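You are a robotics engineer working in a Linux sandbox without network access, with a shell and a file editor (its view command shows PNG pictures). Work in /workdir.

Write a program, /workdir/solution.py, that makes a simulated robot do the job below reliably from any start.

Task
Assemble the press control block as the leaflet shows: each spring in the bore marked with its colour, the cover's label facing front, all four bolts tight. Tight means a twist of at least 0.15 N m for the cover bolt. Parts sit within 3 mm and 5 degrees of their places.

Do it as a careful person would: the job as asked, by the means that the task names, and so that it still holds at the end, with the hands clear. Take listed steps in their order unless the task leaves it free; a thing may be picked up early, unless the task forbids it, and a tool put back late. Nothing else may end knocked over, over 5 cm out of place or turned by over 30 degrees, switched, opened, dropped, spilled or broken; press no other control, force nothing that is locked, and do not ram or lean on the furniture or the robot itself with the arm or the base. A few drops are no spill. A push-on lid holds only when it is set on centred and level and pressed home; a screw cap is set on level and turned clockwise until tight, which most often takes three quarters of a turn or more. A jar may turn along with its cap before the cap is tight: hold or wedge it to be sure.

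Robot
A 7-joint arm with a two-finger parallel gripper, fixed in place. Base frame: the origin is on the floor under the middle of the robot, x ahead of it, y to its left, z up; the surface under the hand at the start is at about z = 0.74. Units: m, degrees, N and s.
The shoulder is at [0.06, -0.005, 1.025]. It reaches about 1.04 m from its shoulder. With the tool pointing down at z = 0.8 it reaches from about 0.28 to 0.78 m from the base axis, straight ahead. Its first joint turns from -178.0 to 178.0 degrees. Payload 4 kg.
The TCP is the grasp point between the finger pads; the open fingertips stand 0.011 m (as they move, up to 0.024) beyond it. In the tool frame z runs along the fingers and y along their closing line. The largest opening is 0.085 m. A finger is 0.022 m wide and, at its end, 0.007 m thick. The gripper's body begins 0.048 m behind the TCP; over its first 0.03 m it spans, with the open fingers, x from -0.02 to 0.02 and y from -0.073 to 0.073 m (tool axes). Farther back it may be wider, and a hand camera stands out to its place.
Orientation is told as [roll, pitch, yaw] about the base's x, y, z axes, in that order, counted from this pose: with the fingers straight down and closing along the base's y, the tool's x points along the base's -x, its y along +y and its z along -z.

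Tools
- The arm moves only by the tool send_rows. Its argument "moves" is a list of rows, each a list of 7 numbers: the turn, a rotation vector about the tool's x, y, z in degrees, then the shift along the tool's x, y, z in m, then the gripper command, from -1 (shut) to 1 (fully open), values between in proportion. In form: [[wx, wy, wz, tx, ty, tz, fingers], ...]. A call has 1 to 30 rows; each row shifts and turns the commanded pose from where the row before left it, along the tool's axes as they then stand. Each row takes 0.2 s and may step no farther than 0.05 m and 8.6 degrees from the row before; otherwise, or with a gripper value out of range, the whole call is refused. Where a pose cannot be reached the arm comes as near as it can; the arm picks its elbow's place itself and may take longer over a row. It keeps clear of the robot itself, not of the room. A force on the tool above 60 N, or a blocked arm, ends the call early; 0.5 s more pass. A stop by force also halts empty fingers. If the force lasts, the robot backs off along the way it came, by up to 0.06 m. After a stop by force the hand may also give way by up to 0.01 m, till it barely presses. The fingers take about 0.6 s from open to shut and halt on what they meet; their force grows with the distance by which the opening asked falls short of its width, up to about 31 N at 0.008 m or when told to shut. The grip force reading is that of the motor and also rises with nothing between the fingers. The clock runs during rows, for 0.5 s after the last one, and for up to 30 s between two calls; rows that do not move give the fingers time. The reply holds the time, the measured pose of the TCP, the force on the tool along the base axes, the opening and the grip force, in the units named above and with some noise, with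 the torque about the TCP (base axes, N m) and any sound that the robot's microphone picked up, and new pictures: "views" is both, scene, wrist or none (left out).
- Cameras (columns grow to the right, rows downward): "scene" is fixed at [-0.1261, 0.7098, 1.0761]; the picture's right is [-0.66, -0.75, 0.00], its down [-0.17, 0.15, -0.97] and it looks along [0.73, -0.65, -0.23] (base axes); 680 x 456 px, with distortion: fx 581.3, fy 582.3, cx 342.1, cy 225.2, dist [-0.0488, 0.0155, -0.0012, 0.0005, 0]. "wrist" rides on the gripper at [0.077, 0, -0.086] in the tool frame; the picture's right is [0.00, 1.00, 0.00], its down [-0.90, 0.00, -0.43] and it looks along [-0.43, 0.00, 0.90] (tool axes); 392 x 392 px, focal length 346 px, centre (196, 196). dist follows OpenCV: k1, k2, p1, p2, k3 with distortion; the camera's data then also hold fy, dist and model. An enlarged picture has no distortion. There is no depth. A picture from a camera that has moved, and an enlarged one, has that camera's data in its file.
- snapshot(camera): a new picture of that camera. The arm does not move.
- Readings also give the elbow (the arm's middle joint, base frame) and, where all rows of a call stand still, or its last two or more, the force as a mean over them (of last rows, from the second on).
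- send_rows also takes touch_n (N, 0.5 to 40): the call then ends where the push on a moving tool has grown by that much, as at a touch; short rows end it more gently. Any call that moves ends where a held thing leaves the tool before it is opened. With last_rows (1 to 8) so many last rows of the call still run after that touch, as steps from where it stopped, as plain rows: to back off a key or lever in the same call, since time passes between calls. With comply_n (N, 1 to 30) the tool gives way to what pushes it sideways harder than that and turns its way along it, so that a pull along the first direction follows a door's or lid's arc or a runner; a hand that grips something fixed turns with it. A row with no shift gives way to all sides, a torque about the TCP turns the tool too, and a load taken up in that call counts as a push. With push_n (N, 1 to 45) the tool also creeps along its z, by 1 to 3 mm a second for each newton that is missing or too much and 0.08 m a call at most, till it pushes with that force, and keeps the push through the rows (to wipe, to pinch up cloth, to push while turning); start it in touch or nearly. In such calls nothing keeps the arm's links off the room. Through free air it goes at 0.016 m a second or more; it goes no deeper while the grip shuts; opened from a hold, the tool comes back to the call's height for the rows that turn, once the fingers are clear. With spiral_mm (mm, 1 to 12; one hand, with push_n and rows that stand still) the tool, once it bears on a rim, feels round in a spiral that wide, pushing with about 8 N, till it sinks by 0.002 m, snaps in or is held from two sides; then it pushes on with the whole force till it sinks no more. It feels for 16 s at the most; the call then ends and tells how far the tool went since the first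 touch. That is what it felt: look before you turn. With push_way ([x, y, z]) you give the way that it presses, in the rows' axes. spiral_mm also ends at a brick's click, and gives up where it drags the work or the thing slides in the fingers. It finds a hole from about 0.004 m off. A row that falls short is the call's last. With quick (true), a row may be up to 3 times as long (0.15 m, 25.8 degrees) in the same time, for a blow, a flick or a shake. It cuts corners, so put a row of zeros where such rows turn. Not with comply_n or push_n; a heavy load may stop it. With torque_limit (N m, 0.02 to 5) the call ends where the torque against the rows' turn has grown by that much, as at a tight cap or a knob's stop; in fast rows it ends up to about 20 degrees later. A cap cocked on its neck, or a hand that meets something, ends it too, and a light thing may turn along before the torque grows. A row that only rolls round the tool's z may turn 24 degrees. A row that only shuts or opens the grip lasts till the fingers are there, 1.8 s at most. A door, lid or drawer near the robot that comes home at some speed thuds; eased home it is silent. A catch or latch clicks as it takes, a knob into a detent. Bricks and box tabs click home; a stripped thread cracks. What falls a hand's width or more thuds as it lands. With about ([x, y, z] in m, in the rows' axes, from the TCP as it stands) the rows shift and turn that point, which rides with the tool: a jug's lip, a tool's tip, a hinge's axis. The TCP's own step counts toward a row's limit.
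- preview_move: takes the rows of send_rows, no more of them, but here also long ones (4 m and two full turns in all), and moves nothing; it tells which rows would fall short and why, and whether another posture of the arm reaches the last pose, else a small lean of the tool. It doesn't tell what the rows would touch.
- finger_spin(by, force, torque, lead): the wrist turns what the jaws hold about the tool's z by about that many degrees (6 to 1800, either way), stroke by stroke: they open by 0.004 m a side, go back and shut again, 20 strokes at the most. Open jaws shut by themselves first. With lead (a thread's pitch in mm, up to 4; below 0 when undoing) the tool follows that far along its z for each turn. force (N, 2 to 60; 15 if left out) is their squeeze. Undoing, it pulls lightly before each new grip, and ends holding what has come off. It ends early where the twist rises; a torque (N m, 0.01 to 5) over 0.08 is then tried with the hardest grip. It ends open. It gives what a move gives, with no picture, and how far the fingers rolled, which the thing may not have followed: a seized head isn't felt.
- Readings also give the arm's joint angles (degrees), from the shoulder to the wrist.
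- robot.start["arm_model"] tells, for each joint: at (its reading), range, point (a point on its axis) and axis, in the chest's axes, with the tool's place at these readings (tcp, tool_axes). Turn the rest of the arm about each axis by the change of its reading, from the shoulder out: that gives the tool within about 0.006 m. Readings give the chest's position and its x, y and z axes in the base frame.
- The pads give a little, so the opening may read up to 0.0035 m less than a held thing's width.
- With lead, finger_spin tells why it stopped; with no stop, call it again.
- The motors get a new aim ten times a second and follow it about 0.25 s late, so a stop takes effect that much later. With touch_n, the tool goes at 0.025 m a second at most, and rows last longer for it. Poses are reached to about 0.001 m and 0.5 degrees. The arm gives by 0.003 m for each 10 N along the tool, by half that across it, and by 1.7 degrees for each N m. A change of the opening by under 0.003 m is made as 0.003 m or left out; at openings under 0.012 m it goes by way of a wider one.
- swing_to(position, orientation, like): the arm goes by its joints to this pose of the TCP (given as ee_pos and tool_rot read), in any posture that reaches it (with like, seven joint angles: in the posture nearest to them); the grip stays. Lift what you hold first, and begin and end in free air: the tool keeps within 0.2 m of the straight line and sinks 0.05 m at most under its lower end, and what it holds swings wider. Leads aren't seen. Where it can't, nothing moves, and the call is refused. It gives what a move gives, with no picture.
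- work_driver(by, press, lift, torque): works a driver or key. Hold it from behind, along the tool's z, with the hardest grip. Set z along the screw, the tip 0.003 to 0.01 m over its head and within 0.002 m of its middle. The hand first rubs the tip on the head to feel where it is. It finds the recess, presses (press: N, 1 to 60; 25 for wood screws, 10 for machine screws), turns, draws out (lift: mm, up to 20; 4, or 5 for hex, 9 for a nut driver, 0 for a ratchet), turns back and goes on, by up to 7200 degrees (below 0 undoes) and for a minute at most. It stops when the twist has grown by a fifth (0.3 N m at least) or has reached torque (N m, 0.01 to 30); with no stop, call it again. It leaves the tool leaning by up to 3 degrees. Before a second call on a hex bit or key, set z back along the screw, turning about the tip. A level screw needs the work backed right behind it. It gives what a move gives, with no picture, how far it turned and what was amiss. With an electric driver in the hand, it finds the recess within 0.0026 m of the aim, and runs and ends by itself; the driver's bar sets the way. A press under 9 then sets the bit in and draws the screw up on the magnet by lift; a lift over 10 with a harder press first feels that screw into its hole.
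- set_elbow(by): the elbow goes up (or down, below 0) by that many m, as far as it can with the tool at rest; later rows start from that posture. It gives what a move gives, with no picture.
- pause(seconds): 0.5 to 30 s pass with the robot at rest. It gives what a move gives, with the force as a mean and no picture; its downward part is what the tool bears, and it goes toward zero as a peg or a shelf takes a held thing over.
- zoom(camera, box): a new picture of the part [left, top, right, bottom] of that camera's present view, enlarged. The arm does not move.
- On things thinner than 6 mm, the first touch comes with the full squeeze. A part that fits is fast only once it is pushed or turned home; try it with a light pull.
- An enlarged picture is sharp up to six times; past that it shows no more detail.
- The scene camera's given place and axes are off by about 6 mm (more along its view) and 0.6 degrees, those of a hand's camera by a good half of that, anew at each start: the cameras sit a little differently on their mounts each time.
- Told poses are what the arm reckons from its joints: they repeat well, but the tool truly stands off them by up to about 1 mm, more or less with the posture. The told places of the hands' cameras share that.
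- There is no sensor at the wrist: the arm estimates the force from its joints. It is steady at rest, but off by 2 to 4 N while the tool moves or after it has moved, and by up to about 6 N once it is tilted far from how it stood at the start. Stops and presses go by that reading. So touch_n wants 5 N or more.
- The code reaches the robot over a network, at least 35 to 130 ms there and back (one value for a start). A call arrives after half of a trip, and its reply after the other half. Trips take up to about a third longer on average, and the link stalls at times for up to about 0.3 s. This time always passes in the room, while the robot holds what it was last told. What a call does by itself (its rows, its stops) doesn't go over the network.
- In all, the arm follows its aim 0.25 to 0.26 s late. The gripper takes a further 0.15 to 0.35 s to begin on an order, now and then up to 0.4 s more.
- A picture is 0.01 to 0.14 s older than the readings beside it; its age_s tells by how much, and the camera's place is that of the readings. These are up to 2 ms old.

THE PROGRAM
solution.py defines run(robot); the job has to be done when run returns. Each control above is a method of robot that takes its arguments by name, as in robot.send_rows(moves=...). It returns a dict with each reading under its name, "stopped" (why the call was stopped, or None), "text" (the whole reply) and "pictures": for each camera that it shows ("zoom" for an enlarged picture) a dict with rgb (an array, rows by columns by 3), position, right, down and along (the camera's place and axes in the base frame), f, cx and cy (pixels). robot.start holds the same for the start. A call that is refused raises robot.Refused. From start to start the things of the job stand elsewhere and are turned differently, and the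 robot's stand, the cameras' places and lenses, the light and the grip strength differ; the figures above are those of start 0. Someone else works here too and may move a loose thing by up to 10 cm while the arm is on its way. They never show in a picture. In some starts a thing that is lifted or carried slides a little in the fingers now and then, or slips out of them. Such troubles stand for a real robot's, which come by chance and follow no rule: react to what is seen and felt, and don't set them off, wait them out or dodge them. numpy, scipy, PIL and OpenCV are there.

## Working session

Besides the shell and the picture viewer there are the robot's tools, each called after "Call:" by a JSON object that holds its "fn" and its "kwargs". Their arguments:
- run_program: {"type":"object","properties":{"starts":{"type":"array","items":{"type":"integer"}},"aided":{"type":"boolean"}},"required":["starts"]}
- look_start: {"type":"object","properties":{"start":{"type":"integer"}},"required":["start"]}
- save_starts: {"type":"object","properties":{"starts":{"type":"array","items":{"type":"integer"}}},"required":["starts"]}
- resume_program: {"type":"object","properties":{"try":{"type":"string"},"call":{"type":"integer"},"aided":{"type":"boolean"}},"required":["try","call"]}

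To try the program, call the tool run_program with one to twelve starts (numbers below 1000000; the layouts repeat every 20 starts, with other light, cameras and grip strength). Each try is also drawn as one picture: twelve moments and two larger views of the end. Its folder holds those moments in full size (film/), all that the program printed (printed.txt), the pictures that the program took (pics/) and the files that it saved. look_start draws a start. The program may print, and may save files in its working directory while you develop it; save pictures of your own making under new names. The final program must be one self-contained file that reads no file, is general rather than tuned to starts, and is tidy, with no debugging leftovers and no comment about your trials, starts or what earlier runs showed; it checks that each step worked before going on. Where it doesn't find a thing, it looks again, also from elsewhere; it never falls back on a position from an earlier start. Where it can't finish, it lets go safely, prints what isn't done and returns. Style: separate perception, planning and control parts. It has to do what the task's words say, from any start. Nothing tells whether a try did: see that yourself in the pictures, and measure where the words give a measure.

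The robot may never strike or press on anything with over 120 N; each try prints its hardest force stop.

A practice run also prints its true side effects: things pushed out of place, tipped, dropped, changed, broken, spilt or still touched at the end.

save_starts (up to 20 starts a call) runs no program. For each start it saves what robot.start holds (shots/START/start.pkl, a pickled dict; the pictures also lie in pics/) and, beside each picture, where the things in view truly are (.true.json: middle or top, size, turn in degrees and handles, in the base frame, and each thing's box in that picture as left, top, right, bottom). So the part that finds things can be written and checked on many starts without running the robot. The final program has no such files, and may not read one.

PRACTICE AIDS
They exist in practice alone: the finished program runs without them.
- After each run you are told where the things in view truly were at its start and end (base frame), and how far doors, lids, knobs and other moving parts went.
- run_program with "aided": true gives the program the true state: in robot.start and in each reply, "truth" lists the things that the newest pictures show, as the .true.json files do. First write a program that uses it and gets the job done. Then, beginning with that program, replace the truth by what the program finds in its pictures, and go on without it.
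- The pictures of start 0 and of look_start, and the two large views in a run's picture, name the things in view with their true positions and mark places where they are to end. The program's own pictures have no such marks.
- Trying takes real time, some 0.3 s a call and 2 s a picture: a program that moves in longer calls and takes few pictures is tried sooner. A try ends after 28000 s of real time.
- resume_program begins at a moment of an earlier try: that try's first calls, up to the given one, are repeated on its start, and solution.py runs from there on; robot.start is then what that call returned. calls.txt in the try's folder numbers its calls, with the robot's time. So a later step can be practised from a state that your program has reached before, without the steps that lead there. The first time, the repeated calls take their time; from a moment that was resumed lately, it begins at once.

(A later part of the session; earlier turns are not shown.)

```bash
cd /workdir && ls && ls dev && wc -l src/*.py && cat dev/build.py
```

```text
dev
joints.txt
pics
runs
shots
solution.py
src
start0
trace.txt
benches.pkl
build.py
check_close.py
check_exam.py
check_plan.py
check_right.py
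check_seat.py
check_survey.py
data.py
dbg1.py
dbg2.py
dbg3.py
dbg4.py
ed.py
embed.py
exam.py
fuse.py
geo1.py
h_collect.py
h_debug.py
h_drop.py
h_gauge.py
h_key.py
h_key2.py
h_key3.py
h_lay.py
h_spiral.py
h_state.py
h_stats.py
h_twist.py
main.py
mk_benches.py
prof.py
r0.txt
r1.txt
rect.npy
rings.py
runlib.py
sheet.py
sheet0.png
sheet1.png
sheet2.png
sheet3.png
sheetw.png
src_key
src_v1
src_v2
src_v3
survey_x.py
t.png
t2.png
t_rings.png
tiles.py
xlib.py
   336 src/a_model.py
   244 src/b_view.py
    96 src/c_block.py
   267 src/d_survey.py
   121 src/e_close.py
   160 src/e_stray.py
    86 src/f_reach.py
   415 src/g_plan.py
   160 src/h_arm.py
   463 src/i_job.py
  2348 total
import glob,sys
src=''.join(open(f).read() for f in sorted(glob.glob('/workdir/src/*.py')))
open('/workdir/dev/main.py','w').write(src)
for h in sys.argv[1:]: src+='\n\n'+open(f'/workdir/dev/{h}.py').read()
open('/workdir/solution.py','w').write(src)
```

```bash
cd /workdir && cat src/a_model.py src/b_view.py src/c_block.py
```

```text
"""Assemble the press control block: cages, poppets, springs, orifice, dowels, cover and bolts.

The file has five sections: the parts' drawings, perception, planning, control and the job.
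Lengths are in metres and angles in degrees; positions are in the robot's base frame.
"""
from contextlib import suppress
from dataclasses import dataclass, field, fields, replace
from functools import cached_property, lru_cache, partial
from itertools import permutations, product

import cv2
import numpy as np
from scipy.optimize import least_squares
from scipy.spatial.transform import Rotation

# ======================================================================================
# The parts' drawings
# ======================================================================================

MM = 0.001
UP = np.array([0.0, 0.0, 1.0])
NOMINAL_TABLE = 0.74

# The block's frame lies in the middle of its top: x from its front to its back, y to the left.
BLOCK_SIZE = np.array([84, 200, 56]) * MM
BORE_PITCH = 56 * MM
BORE_RADIUS = 15.7 * MM
MARK_X = -34.5 * MM
MARK_RADIUS = 6.5 * MM
ORIFICE_HOLE = (16 * MM, -28 * MM)
DOWEL_HOLES = ((16 * MM, 28 * MM), (-16 * MM, -28 * MM))
BOLT_HOLES = tuple((x * MM, y * MM) for x, y in ((18, 82), (-18, -82), (-18, 82), (18, -82)))
COLOURS = ("green", "red", "blue")

# The cover's frame is laid like the block's, so its label faces along -x.
COVER_SIZE = np.array([56, 184, 32]) * MM
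COVER_HOLE_RADIUS = 4.5 * MM

# The key's frame lies in the middle of its T-handle, with y along the handle.
HANDLE_LENGTH, HANDLE_RADIUS, HANDLE_HEIGHT = 64 * MM, 8 * MM, 76 * MM
SHAFT_LENGTH, SHAFT_RADIUS = 70 * MM, 3.2 * MM
STAND_SIZE, STAND_HOLE_RADIUS = np.array([37, 41, 34]) * MM, 4 * MM

RACK_SIZES = np.array([(37, 281, 18.5), (31, 297, 24.5)]) * MM
LEAFLET_WIDTH, LEAFLET_HEIGHT, LEAFLET_DEPTH, LEAFLET_TILT = 0.42, 0.27, 0.2, 26.0


@dataclass(frozen=True)
class Kind:
    """A round part. Its sizes are given in millimetres and kept in metres."""
    name: str
    look: str               # the paint or shade by which it is found
    radius: float
    length: float
    foot_radius: float
    grip_depth: float       # how far the fingers reach down from its top
    mouth: float            # where its hole begins, over the block's top
    seated: float           # where its top ends, over the block's top
    rings: tuple            # the edges on its top, as (radius, height)
    foot_rings: tuple = ()  # those on its foot, if its ends differ
    ribbed: tuple = ()      # from where to where under its top its flank is grooved
    raised: float = 0       # how far a rack lifts it off the table

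    def __post_init__(self):
        def scaled(size):
            return tuple(map(scaled, size)) if isinstance(size, tuple) else size * MM

        for size in fields(self)[2:]:
            object.__setattr__(self, size.name, scaled(getattr(self, size.name)))

    @property
    def ends_alike(self):
        return not self.foot_rings

    @property
    def lying_tilt(self):
        """Its angle from upright when it lies on a level top."""
        return 90 - np.degrees(np.arctan2(self.radius - self.foot_radius, self.length - self.grip_depth))

    def radius_at(self, depth):
        return np.where(depth < self.grip_depth, self.radius, self.foot_radius)


CAGE = Kind("cage", "grey", 15.5, 54, 15.5, grip_depth=16, mouth=0, seated=10,
            rings=((15, 0), (10.1, 0), (9.1, -1)), foot_rings=((14.1, 0), (6.1, 0)), ribbed=(44, 51))
POPPET = Kind("poppet", "grey", 9, 54, 9, grip_depth=16, mouth=10, seated=18,
              rings=((9, -0.5), (8.5, 0), (7.1, 0), (6.3, -0.8)), foot_rings=((9, -1.2), (7.85, 0)),
              ribbed=(8, 24))
SPRINGS = {colour: Kind(f"{colour} spring", colour, 6, 38, 6, grip_depth=13, mouth=18, seated=26,
                        rings=((5.7, -1), (3.6, -1)), raised=7) for colour in COLOURS}
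ORIFICE = Kind("orifice", "brass", 6, 24, 6, grip_depth=9, mouth=0, seated=12,
               rings=((5, 0), (6, -1), (1.2, 0)))
DOWEL = Kind("dowel", "grey", 5, 30, 5, grip_depth=11, mouth=0, seated=14, rings=((4, 0), (5, -1)))
BOLT = Kind("bolt", "dark", 6.5, 53, 4, grip_depth=8, mouth=32, seated=40,
            rings=((6.4, -0.6), (3.6, 0)), foot_rings=((3.2, 0), (6.4, -45)), raised=5)
BOLT_THREAD = 5 * MM
PARTS_LIST = {CAGE: 3, POPPET: 3, **dict.fromkeys(SPRINGS.values(), 1), ORIFICE: 1, DOWEL: 2, BOLT: 4}


def trace(*words, **values):
    pass


def unit(v):
    return v / np.linalg.norm(v, axis=-1, keepdims=True)


def wrap(angle):
    return (angle + 180.0) % 360.0 - 180.0


def turn_z(angle):
    c, s = np.cos(np.radians(angle)), np.sin(np.radians(angle))
    return np.array([[c, -s, 0.0], [s, c, 0.0], [0.0, 0.0, 1.0]])


def turn_y(angle):
    c, s = np.cos(np.radians(angle)), np.sin(np.radians(angle))
    return np.array([[c, 0.0, s], [0.0, 1.0, 0.0], [-s, 0.0, c]])


def bearing(v):
    return float(np.degrees(np.arctan2(v[1], v[0])))


def flat_distance(p, q):
    return float(np.hypot(p[0] - q[0], p[1] - q[1]))


def box_distance(u, v):
    """The signed distance from a right-angled corner, given those from its two faces."""
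    return np.sqrt(np.maximum(u, 0) ** 2 + np.maximum(v, 0) ** 2) + np.minimum(np.maximum(u, v), 0)


@dataclass
class Frame:
    """A level frame: its origin and its turn about the vertical."""
    origin: np.ndarray
    yaw: float

    def point(self, x, y, z=0.0):
        return self.origin + turn_z(self.yaw) @ (x, y, z)

    def local(self, points):
        return (points - self.origin) @ turn_z(self.yaw)


@dataclass
class Prism:
    """An upright box with rounded sides; its frame lies in the middle of its top."""
    frame: Frame
    half: tuple = (0.0, 0.0)
    radius: float = 0.0

    def beside(self, points):
        """How far the points are from its footprint; below zero inside."""
        local = np.abs(self.frame.local(points))
        return box_distance(local[..., 0] - self.half[0], local[..., 1] - self.half[1]) - self.radius

    def distance(self, points):
        return box_distance(self.beside(points), points[..., 2] - self.frame.origin[2])

    def corners(self, floor, margin=0.0):
        x, y = np.add(self.half, self.radius + margin)
        return np.array([self.frame.point(*corner) for corner in
                         product((-x, x), (-y, y), (floor - self.frame.origin[2], margin))])


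@dataclass
class Leaflet:
    """The leaning leaflet; its frame lies in the middle of its foot, with x to its back."""
    frame: Frame

    def distance(self, points):
        x, y, z = np.moveaxis(self.frame.local(points), -1, 0)
        tilt = np.radians(LEAFLET_TILT)
        return np.max([z * np.sin(tilt) - x * np.cos(tilt), np.abs(y) - LEAFLET_WIDTH / 2,
                       z - LEAFLET_HEIGHT, x - LEAFLET_DEPTH], axis=0) - 5 * MM

    @property
    def footprint(self):
        return Prism(replace(self.frame, origin=self.frame.point(LEAFLET_DEPTH, 0)),
                     (LEAFLET_DEPTH, LEAFLET_WIDTH / 2))

    def corners(self, floor, margin=0.0):
        half = LEAFLET_WIDTH / 2 + 0.012
        outline = ((-margin, floor - self.frame.origin[2]), (LEAFLET_DEPTH, 0),
                   (LEAFLET_HEIGHT * np.tan(np.radians(LEAFLET_TILT)), LEAFLET_HEIGHT + 0.01))
        return np.array([self.frame.point(x, y, z) for x, z in outline for y in (-half, half)])


@dataclass(eq=False)
class Part:
    """A round part: the middle of its top, and its axis from its foot to its top."""
    kind: Kind
    top: np.ndarray
    axis: np.ndarray = field(default_factory=UP.copy)

    @property
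    def tilt(self):
        return float(np.degrees(np.arccos(np.clip(self.axis[2], -1, 1))))

    @property
    def middle(self):
        return self.top - self.axis * self.kind.length / 2

    @property
    def lowest(self):
        kind = self.kind
        depths = np.array([0, kind.grip_depth - 1e-6, kind.length])
        return np.min(self.top[2] - depths * self.axis[2] - kind.radius_at(depths) * np.hypot(*self.axis[:2]))

    @property
    def solid(self):
        level, half = np.hypot(*self.axis[:2]), self.kind.length / 2
        rise = half * abs(self.axis[2]) + self.kind.radius * level
        return Prism(Frame(self.middle + UP * rise, bearing(self.axis)), (half * level, 0), self.kind.radius)

    @property
    def spheres(self):
        """Spheres that fill it, as rows of x, y, z and radius."""
        kind = self.kind
        depths = np.linspace(kind.radius, kind.length - kind.foot_radius, 4)
        return np.c_[self.top - np.outer(depths, self.axis), kind.radius_at(depths)]

    @property
    def skin(self):
        """Points all over its flank."""
        kind, depths = self.kind, np.linspace(0, self.kind.length, 28)[:, None, None]
        around = arc(1, count=16).points @ (turn_z(bearing(self.axis)) @ turn_y(self.tilt)).T
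        return (self.top - depths * self.axis + kind.radius_at(depths) * around).reshape(-1, 3)

    def reversed(self):
        return Part(self.kind, self.top - self.axis * self.kind.length, -self.axis)

    def resting(self, level):
        """The same part, raised or lowered until it touches that level."""
        return replace(self, top=self.top + UP * (level - self.lowest))


def among(part, parts):
    """Whether one of the parts is of the same kind and at the same place."""
    return any(other.kind is part.kind and flat_distance(other.middle, part.middle) < 4 * MM
               for other in parts)


@dataclass(frozen=True)
class Seat:
    """A place for a part: a hole in the block's frame, or the cover's hole over it."""
    kind: Kind
    hole: tuple
    name: str

    def top(self, block):
        """Where the part's top is once it has dropped in; a bolt then rests on its thread."""
        return block.point(*self.hole, self.kind.seated + BOLT_THREAD * (self.kind is BOLT))

    def hover(self, block):
        """Where the part's top is while the camera checks the hole and the grip."""
        return block.point(*self.hole, (0.066 if self.kind is BOLT else 0.036) + self.kind.length)


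def cover_solid(frame):
    return Prism(frame, tuple(COVER_SIZE[:2] / 2))


def standing_box(frame, size, table):
    """A box of that size that stands on the table under the frame."""
    return Prism(Frame(np.r_[frame.origin[:2], table + size[2]], frame.yaw), tuple(size[:2] / 2))


TOOL_DOWN = np.diag([-1.0, 1.0, -1.0])
CAMERA_PLACE = np.array([0.0768, 0.0, -0.086])
CAMERA_ALONG = unit(np.array([-0.4293, 0.0, 0.9031]))
CAMERA_AXES = np.array([(0, 1, 0), np.cross(CAMERA_ALONG, (0, 1, 0)), CAMERA_ALONG]).T
FULL_OPENING = 0.085


def fingertip(opening):
    """How far the fingertips stand beyond the TCP."""
    return float(np.interp(opening, [0, 0.02, 0.04, 0.06, 0.085],
                           [0.024, 0.0235, 0.0215, 0.018, 0.011]))


def finger_boxes(opening):
    """Boxes around the finger on the tool's +y side, as their lowest and highest corners."""
    pad, tip = opening / 2, fingertip(opening)
    return [((-0.011, pad, tip - 0.038), (0.011, pad + 0.0075, tip)),
            ((-0.008, pad + 0.0075, tip - 0.038), (0.008, pad + 0.0135, tip - 0.007)),
            ((-0.016, pad, tip - 0.056), (0.016, pad + 0.03, tip - 0.038))]


def finger_corners(opening, margin=1.5 * MM):
    """The corners of the boxes around both fingers and their knuckles, in the tool's frame."""
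    knuckle = (-0.018, opening / 2, -0.06), (0.018, 0.075, fingertip(opening) - 0.05)
    return [np.array(list(product(*zip(np.subtract(low, margin), np.add(high, margin))))) * side
            for low, high in [*finger_boxes(opening), knuckle] for side in ((1, 1, 1), (1, -1, 1))]


@dataclass
class Pose:
    """A tool pose with a level closing line. A positive lean lifts the camera over the TCP."""
    place: np.ndarray
    heading: float
    lean: float = 0.0

    @property
    def axes(self):
        return turn_z(self.heading) @ turn_y(self.lean) @ TOOL_DOWN

    def moved(self, by):
        return replace(self, place=self.place + by)

    def at_height(self, z):
        return replace(self, place=np.array([self.place[0], self.place[1], z]))

    def toward(self, other, share):
        return Pose(self.place + share * (other.place - self.place),
                    self.heading + share * (other.heading - self.heading),
                    self.lean + share * (other.lean - self.lean))


@dataclass
class Grip:
    """How a thing sits in the hand: the lean at which it is upright, and where its top then is
    from the TCP, in level axes turned by the tool's heading."""
    lean: float
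    offset: np.ndarray

    def pose(self, top, heading):
        return Pose(top - turn_z(heading) @ self.offset, heading, self.lean)

    def top(self, pose):
        return pose.place + turn_z(pose.heading) @ turn_y(pose.lean - self.lean) @ self.offset


# ======================================================================================
# Perception
# ======================================================================================

# Hues are told against the table's, as the logarithms of red and of blue over green.
GREY = np.array([0.24, 0.09])
PAINTS = {"green": (-0.72, -0.42), "red": (1.46, 0.0), "blue": (-0.26, 0.82), "brass": (0.6, -0.7)}


@dataclass
class Optics:
    """What is learnt about the hand camera: its mount's error and how it shows the table."""
    mount: np.ndarray = field(default_factory=lambda: np.zeros(6))
    table_rgb: np.ndarray = field(default_factory=lambda: np.array([130.0, 160.0, 134.0]))


def table_colour(view):
    """The table's colour in the view; None if it shows too little of the table."""
    red, green, blue = cv2.split(cv2.GaussianBlur(view.rgb, (0, 0), 2))
    table = (green > 1.06 * red) & (green > 1.04 * blue) & (green > 60)
    return np.median(view.rgb[table], axis=0) if table.mean() > 0.1 else None


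class View:
    """A picture of the hand camera, with the error of the camera's mount taken out."""

    def __init__(self, picture, opening, optics):
        self.table_rgb = optics.table_rgb
        self.shades = {}
        self.rgb = picture["rgb"].astype(np.float32)
        self.focal = float(picture["f"])
        self.centre = np.array([picture["cx"], picture["cy"]], float)
        self.opening = opening
        told = np.array([picture["right"], picture["down"], picture["along"]], float).T
        self.told_axes = Rotation.from_matrix(told).as_matrix()
        self.told_place = np.array(picture["position"], float)
        self.tool_axes = self.told_axes @ CAMERA_AXES.T
        self.tool_place = self.told_place - self.tool_axes @ CAMERA_PLACE
        self.set_mount(optics.mount)

    def set_mount(self, mount):
        self.place = self.told_place + self.told_axes @ mount[:3]
        self.axes = self.told_axes @ Rotation.from_rotvec(mount[3:]).as_matrix()

    def project(self, points):
        seen = (points - self.place) @ self.axes
        return self.centre - 0.5 + self.focal * seen[..., :2] / np.maximum(seen[..., 2:], 1e-3)

    def on_level(self, pixels, z):
        """Where the pixels' rays meet the level plane at height z."""
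        slope = (np.asarray(pixels, float) + 0.5 - self.centre) / self.focal
        rays = slope @ self.axes[:, :2].T + self.axes[:, 2]
        return self.place + rays * ((z - self.place[2]) / np.minimum(rays[..., 2:], -1e-3))

    def pixel_size(self, point):
        return float((point - self.place) @ self.axes[:, 2]) / self.focal

    def pick(self, image, pixels):
        """The image's values at the pixels; zero outside of it."""
        flat = pixels.reshape(-1, 2).astype(np.float32)
        count = len(flat)
        grid = np.resize(flat, (count // 1024 + 1, 1024, 2))
        values = cv2.remap(image, grid, None, cv2.INTER_LINEAR, borderValue=0)
        return values.reshape(-1, *image.shape[2:])[:count].reshape(
            *pixels.shape[:-1], *image.shape[2:])

    def sample(self, image, points):
        return self.pick(image, self.project(points))

    def blot(self, mask, corners):
        """Clear from the mask what a convex body with these corners covers."""
        if np.min((corners - self.place) @ self.axes[:, 2]) > 0.01:
            cv2.fillConvexPoly(mask, cv2.convexHull(self.project(corners).round().astype(np.int32)), 0)

    @cached_property
    def clear(self):
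        """One where the fingers don't hide the room."""
        mask = np.ones(self.rgb.shape[:2], np.float32)
        for corners in finger_corners(self.opening):
            self.blot(mask, self.tool_place + corners @ self.tool_axes.T)
        return mask

    @cached_property
    def gradients(self):
        smooth = cv2.GaussianBlur(np.sqrt(self.rgb + 8), (0, 0), 1.1)
        return [cv2.Sobel(smooth, cv2.CV_32F, *order, scale=1 / 8) for order in ((1, 0), (0, 1))]

    def edge_strength(self, pixels, normals):
        """How sharply the picture changes across the normals at the pixels."""
        along_x, along_y = (self.pick(image, pixels) for image in self.gradients)
        across = along_x * normals[..., :1] + along_y * normals[..., 1:]
        beside = along_x * normals[..., 1:] - along_y * normals[..., :1]
        return np.maximum(np.linalg.norm(across, axis=-1) - np.linalg.norm(beside, axis=-1), 0)

    @cached_property
    def relative(self):
        """Red, green and blue as shares of the table's."""
        return ((cv2.GaussianBlur(self.rgb, (0, 0), 0.6) + 6) / (self.table_rgb + 6)).astype(np.float32)

    @cached_property
    def hue(self):
        return np.log(self.relative[..., ::2] / self.relative[..., 1:2])

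    def paint(self, colour):
        way = np.subtract(PAINTS[colour], (0, 0) if colour == "green" else GREY)
        seen = self.hue - (PAINTS[colour] - way)
        share = seen @ way / (way @ way)
        aside = np.abs(seen @ (way[1], -way[0])) / (way @ way)
        return 2.5 * (share - np.maximum(aside - 0.15, 0) - 0.25)

    def shade(self, look):
        """From zero to one: how much each pixel shows of a paint, grey, white, dark or the table."""
        if look not in self.shades:
            if look in PAINTS:
                amount = self.paint(look)
            elif look == "grey":
                amount = 1.5 * self.hue[..., 0] / GREY[0] - 0.25
            elif look == "white":
                amount = np.minimum(self.shade("grey"), 4 * (self.relative[..., 0] - 0.9))
            elif look == "dark":
                amount = np.minimum(2 * self.shade("grey"), 2.5 * (0.85 - self.relative.max(axis=-1)))
            else:
                amount = np.linalg.norm(self.hue - (-0.02, 0), axis=-1) < 0.14
            self.shades[look] = np.clip(amount, 0, 1).astype(np.float32)
        return self.shades[look]


# ---- Fitting outlines to edges ----

FAINT_EDGE = 0.12


@dataclass
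class Outline:
    """Points on a thing's edges and the edges' directions there."""
    points: np.ndarray
    tangents: np.ndarray

    def __add__(self, other):
        return Outline(np.vstack([self.points, other.points]),
                       np.vstack([self.tangents, other.tangents]))

    def placed(self, origin, axes=np.eye(3)):
        return Outline(origin + self.points @ axes.T, self.tangents @ axes.T)

    def only(self, keep):
        return Outline(self.points[keep], self.tangents[keep])

    def seen_in(self, view):
        """The points' pixels and the edges' normals in the picture."""
        pixels = view.project(self.points)
        ahead = unit(view.project(self.points + 0.1 * MM * self.tangents) - pixels + 1e-9)
        return pixels, ahead[:, ::-1] * (1, -1)


def arc(radius, centre=(0, 0, 0), middle=0.0, span=360.0, count=40):
    """A level arc around the bearing `middle`."""
    count = max(4, round(count * span / 360))
    angles = np.radians(middle + span * ((np.arange(count) + 0.5) / count - 0.5))
    cos, sin, zero = np.cos(angles), np.sin(angles), np.zeros(count)
    return Outline(np.asarray(centre) + radius * np.c_[cos, sin, zero], np.c_[-sin, cos, zero])


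def line(start, end, count):
    points = np.linspace(start, end, count + 2)[1:-1]
    return Outline(points, np.tile(unit(np.subtract(end, start)), (count, 1)))


def joined(outlines):
    outlines = list(outlines)
    return sum(outlines[1:], outlines[0])


def edge_score(strength):
    return np.mean(strength / (strength + 2 * FAINT_EDGE), axis=-1)


def shift_scores(view, outline, shifts):
    """How well the outline lies on the picture's edges after each of the shifts."""
    _, normals = outline.seen_in(view)
    return np.concatenate(
        [edge_score(view.edge_strength(view.project(outline.points + some[:, None]), normals))
         for some in np.array_split(shifts, len(shifts) // 1000 + 1)])


def level_shifts(reach, step):
    ticks = np.arange(-reach, reach + step / 2, step)
    x, y = np.meshgrid(ticks, ticks)
    return np.c_[x.ravel(), y.ravel(), np.zeros(x.size)][np.hypot(x, y).ravel() <= reach]


def nearest_edges(view, outline, reach):
    """For each point: its pixel, its normal, the way to the nearest edge and that edge's weight."""
    pixels, normals = outline.seen_in(view)
    offsets = np.arange(-reach - 0.5, reach + 0.6, 0.5)
    strength = view.edge_strength(pixels[:, None] + offsets[:, None] * normals[:, None],
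                                  normals[:, None])
    before, middle, after = strength[:, :-2], strength[:, 1:-1], strength[:, 2:]
    peaks = np.where((middle >= before) & (middle > after), middle, 0)
    peaks = peaks / (peaks + FAINT_EDGE)
    rows = np.arange(len(pixels))
    best = np.argmax(peaks * np.exp(-0.5 * (offsets[1:-1] / reach) ** 2), axis=1)
    a, b, c = before[rows, best], middle[rows, best], after[rows, best]
    fine = np.clip(0.25 * (a - c) / np.minimum(a - 2 * b + c, -1e-6), -0.25, 0.25)
    return pixels, normals, offsets[1:-1][best] + fine, peaks[rows, best]


def share_on_edges(view, outline):
    _, _, offset, weight = nearest_edges(view, outline, 2.5)
    return np.mean((np.abs(offset) < 1.3) & (weight > 0.5))


def fit_outline(views, outline_of, guess, spread):
    """Adjust the parameters of `outline_of` to the edges in the views.

    `spread` tells how far each parameter may be off. Returns the parameters and the share of
    the outline that lies on edges.
    """
    guess, spread = np.asarray(guess, float), np.asarray(spread, float)
    values = guess
    for reach in (4.0, 2.5, 1.5):
        found = [nearest_edges(view, outline_of(values), reach) for view in views]

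        def misfit(scaled):
            points = outline_of(guess + scaled * spread).points
            gaps = [weight * (np.sum((view.project(points) - pixels) * normals, axis=1) - offset)
                    for view, (pixels, normals, offset, weight) in zip(views, found)]
            return np.concatenate(gaps + [0.5 * scaled])

        fit = least_squares(misfit, (values - guess) / spread, loss="cauchy", f_scale=0.25 * reach)
        values = guess + fit.x * spread
    return values, float(np.mean([share_on_edges(view, outline_of(values)) for view in views]))


def locate(view, outline, near, reach):
    """Find an outline that lies level within `reach` of `near`: its place and how well it fits."""
    step = max(1.5 * view.pixel_size(near), reach / 45)
    shifts = level_shifts(reach, step)
    rough = near + shifts[np.argmax(shift_scores(view, outline.placed(near), shifts))]
    shift, share = fit_outline([view], lambda xy: outline.placed(rough + (*xy, 0)),
                               (0, 0), (MM, MM))
    return rough + (*shift, 0), share


# ---- The block and the camera's mount ----

@dataclass
class Block(Frame):
    """The block's frame, with the place along it of each colour's bore."""
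    bore_y: dict

    @property
    def table(self):
        return float(self.origin[2] - BLOCK_SIZE[2])

    @property
    def solid(self):
        return Prism(self, tuple(BLOCK_SIZE[:2] / 2))

    def mark(self, colour):
        return self.point(MARK_X, self.bore_y[colour])


def find_marks(view, level, tolerance):
    """The round colour marks that could lie at this height, as (colour, place)."""
    marks = []
    for colour in COLOURS:
        mask = (view.shade(colour) * view.clear > 0.35).astype(np.uint8)
        for rim in cv2.findContours(mask, cv2.RETR_EXTERNAL, cv2.CHAIN_APPROX_NONE)[0]:
            rim = rim[:, 0]
            if len(rim) < 8 or rim.min() < 1 or rim.max() > len(mask) - 2:
                continue
            points = view.on_level(rim, level)
            moments = cv2.moments((points[:, :2] - points[0, :2]).astype(np.float32) / MM)
            if moments["m00"] <= 0:
                continue
            place = points[0] + np.array([moments["m10"], moments["m01"], 0]) / moments["m00"] * MM
            pixel = view.pixel_size(place)
            radii = np.linalg.norm(points - place, axis=1) + pixel / 2
            if (abs(radii.mean() - MARK_RADIUS) < tolerance * MARK_RADIUS + pixel / 2
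                    and radii.std() < 0.06 * MARK_RADIUS + 0.3 * pixel):
                marks.append((colour, place))
    return marks


def find_block(view, level):
    """The block, from its three marks in a row and the bores behind them; None if unseen."""
    marks = find_marks(view, level, tolerance=0.4)
    for first, middle, last in permutations(marks, 3):
        span = first[1] - last[1]
        if (len({first[0], middle[0], last[0]}) < 3
                or abs(np.linalg.norm(span) / (2 * BORE_PITCH) - 1) > 0.12
                or np.linalg.norm(last[1] + span / 2 - middle[1]) > 3 * MM):
            continue
        yaw = wrap(bearing(span) - 90)
        block = Block(middle[1] - turn_z(yaw) @ (MARK_X, 0, 0), yaw,
                      {first[0]: BORE_PITCH, middle[0]: 0.0, last[0]: -BORE_PITCH})
        behind, before = (np.array([block.point(MARK_X + x, y) for y in np.linspace(-0.09, 0.09, 30)
                                    for x in side * np.array([0.012, 0.02, 0.05, 0.065])])
                          for side in (1, -1))
        table = view.shade("table")
        if view.sample(table, behind).mean() < 0.25 < view.sample(table, before).mean():
            return block
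    return None


def sight_marks(view, block, reach):
    """Where the view shows the block's marks, if within `reach` of their places."""
    return {colour: locate(view, arc(MARK_RADIUS), place, MM)[0]
            for colour, place in find_marks(view, block.origin[2], tolerance=0.2)
            if flat_distance(place, block.mark(colour)) < reach}


def calibrate(views, block):
    """The camera's mount and the block's frame that agree with all sightings of the marks."""
    sightings = [(view, colour, view.project(place)) for view in views
                 for colour, place in sight_marks(view, block, reach=0.03).items()]
    if len({id(view) for view, _, _ in sightings}) < 0.7 * len(views):
        return None
    spread = np.array([5 * MM] * 3 + [0.008] * 3 + [0.03] * 3 + [5.0])

    def solution(scaled):
        values = scaled * spread
        return values[:6], replace(block, origin=block.origin + values[6:9],
                                   yaw=block.yaw + values[9])

    def misfit(scaled):
        mount, placed = solution(scaled)
        for view in views:
            view.set_mount(mount)
        gaps = [(view.project(placed.mark(colour)) - pixel) * view.pixel_size(placed.mark(colour))
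                for view, colour, pixel in sightings]
        return np.r_[np.ravel(gaps) / (0.3 * MM), scaled]

    fit = least_squares(misfit, np.zeros(10), loss="soft_l1", f_scale=2.0)
    if np.median(np.abs(fit.fun[:-10])) > 2.5:
        return None
    return solution(fit.x)
```

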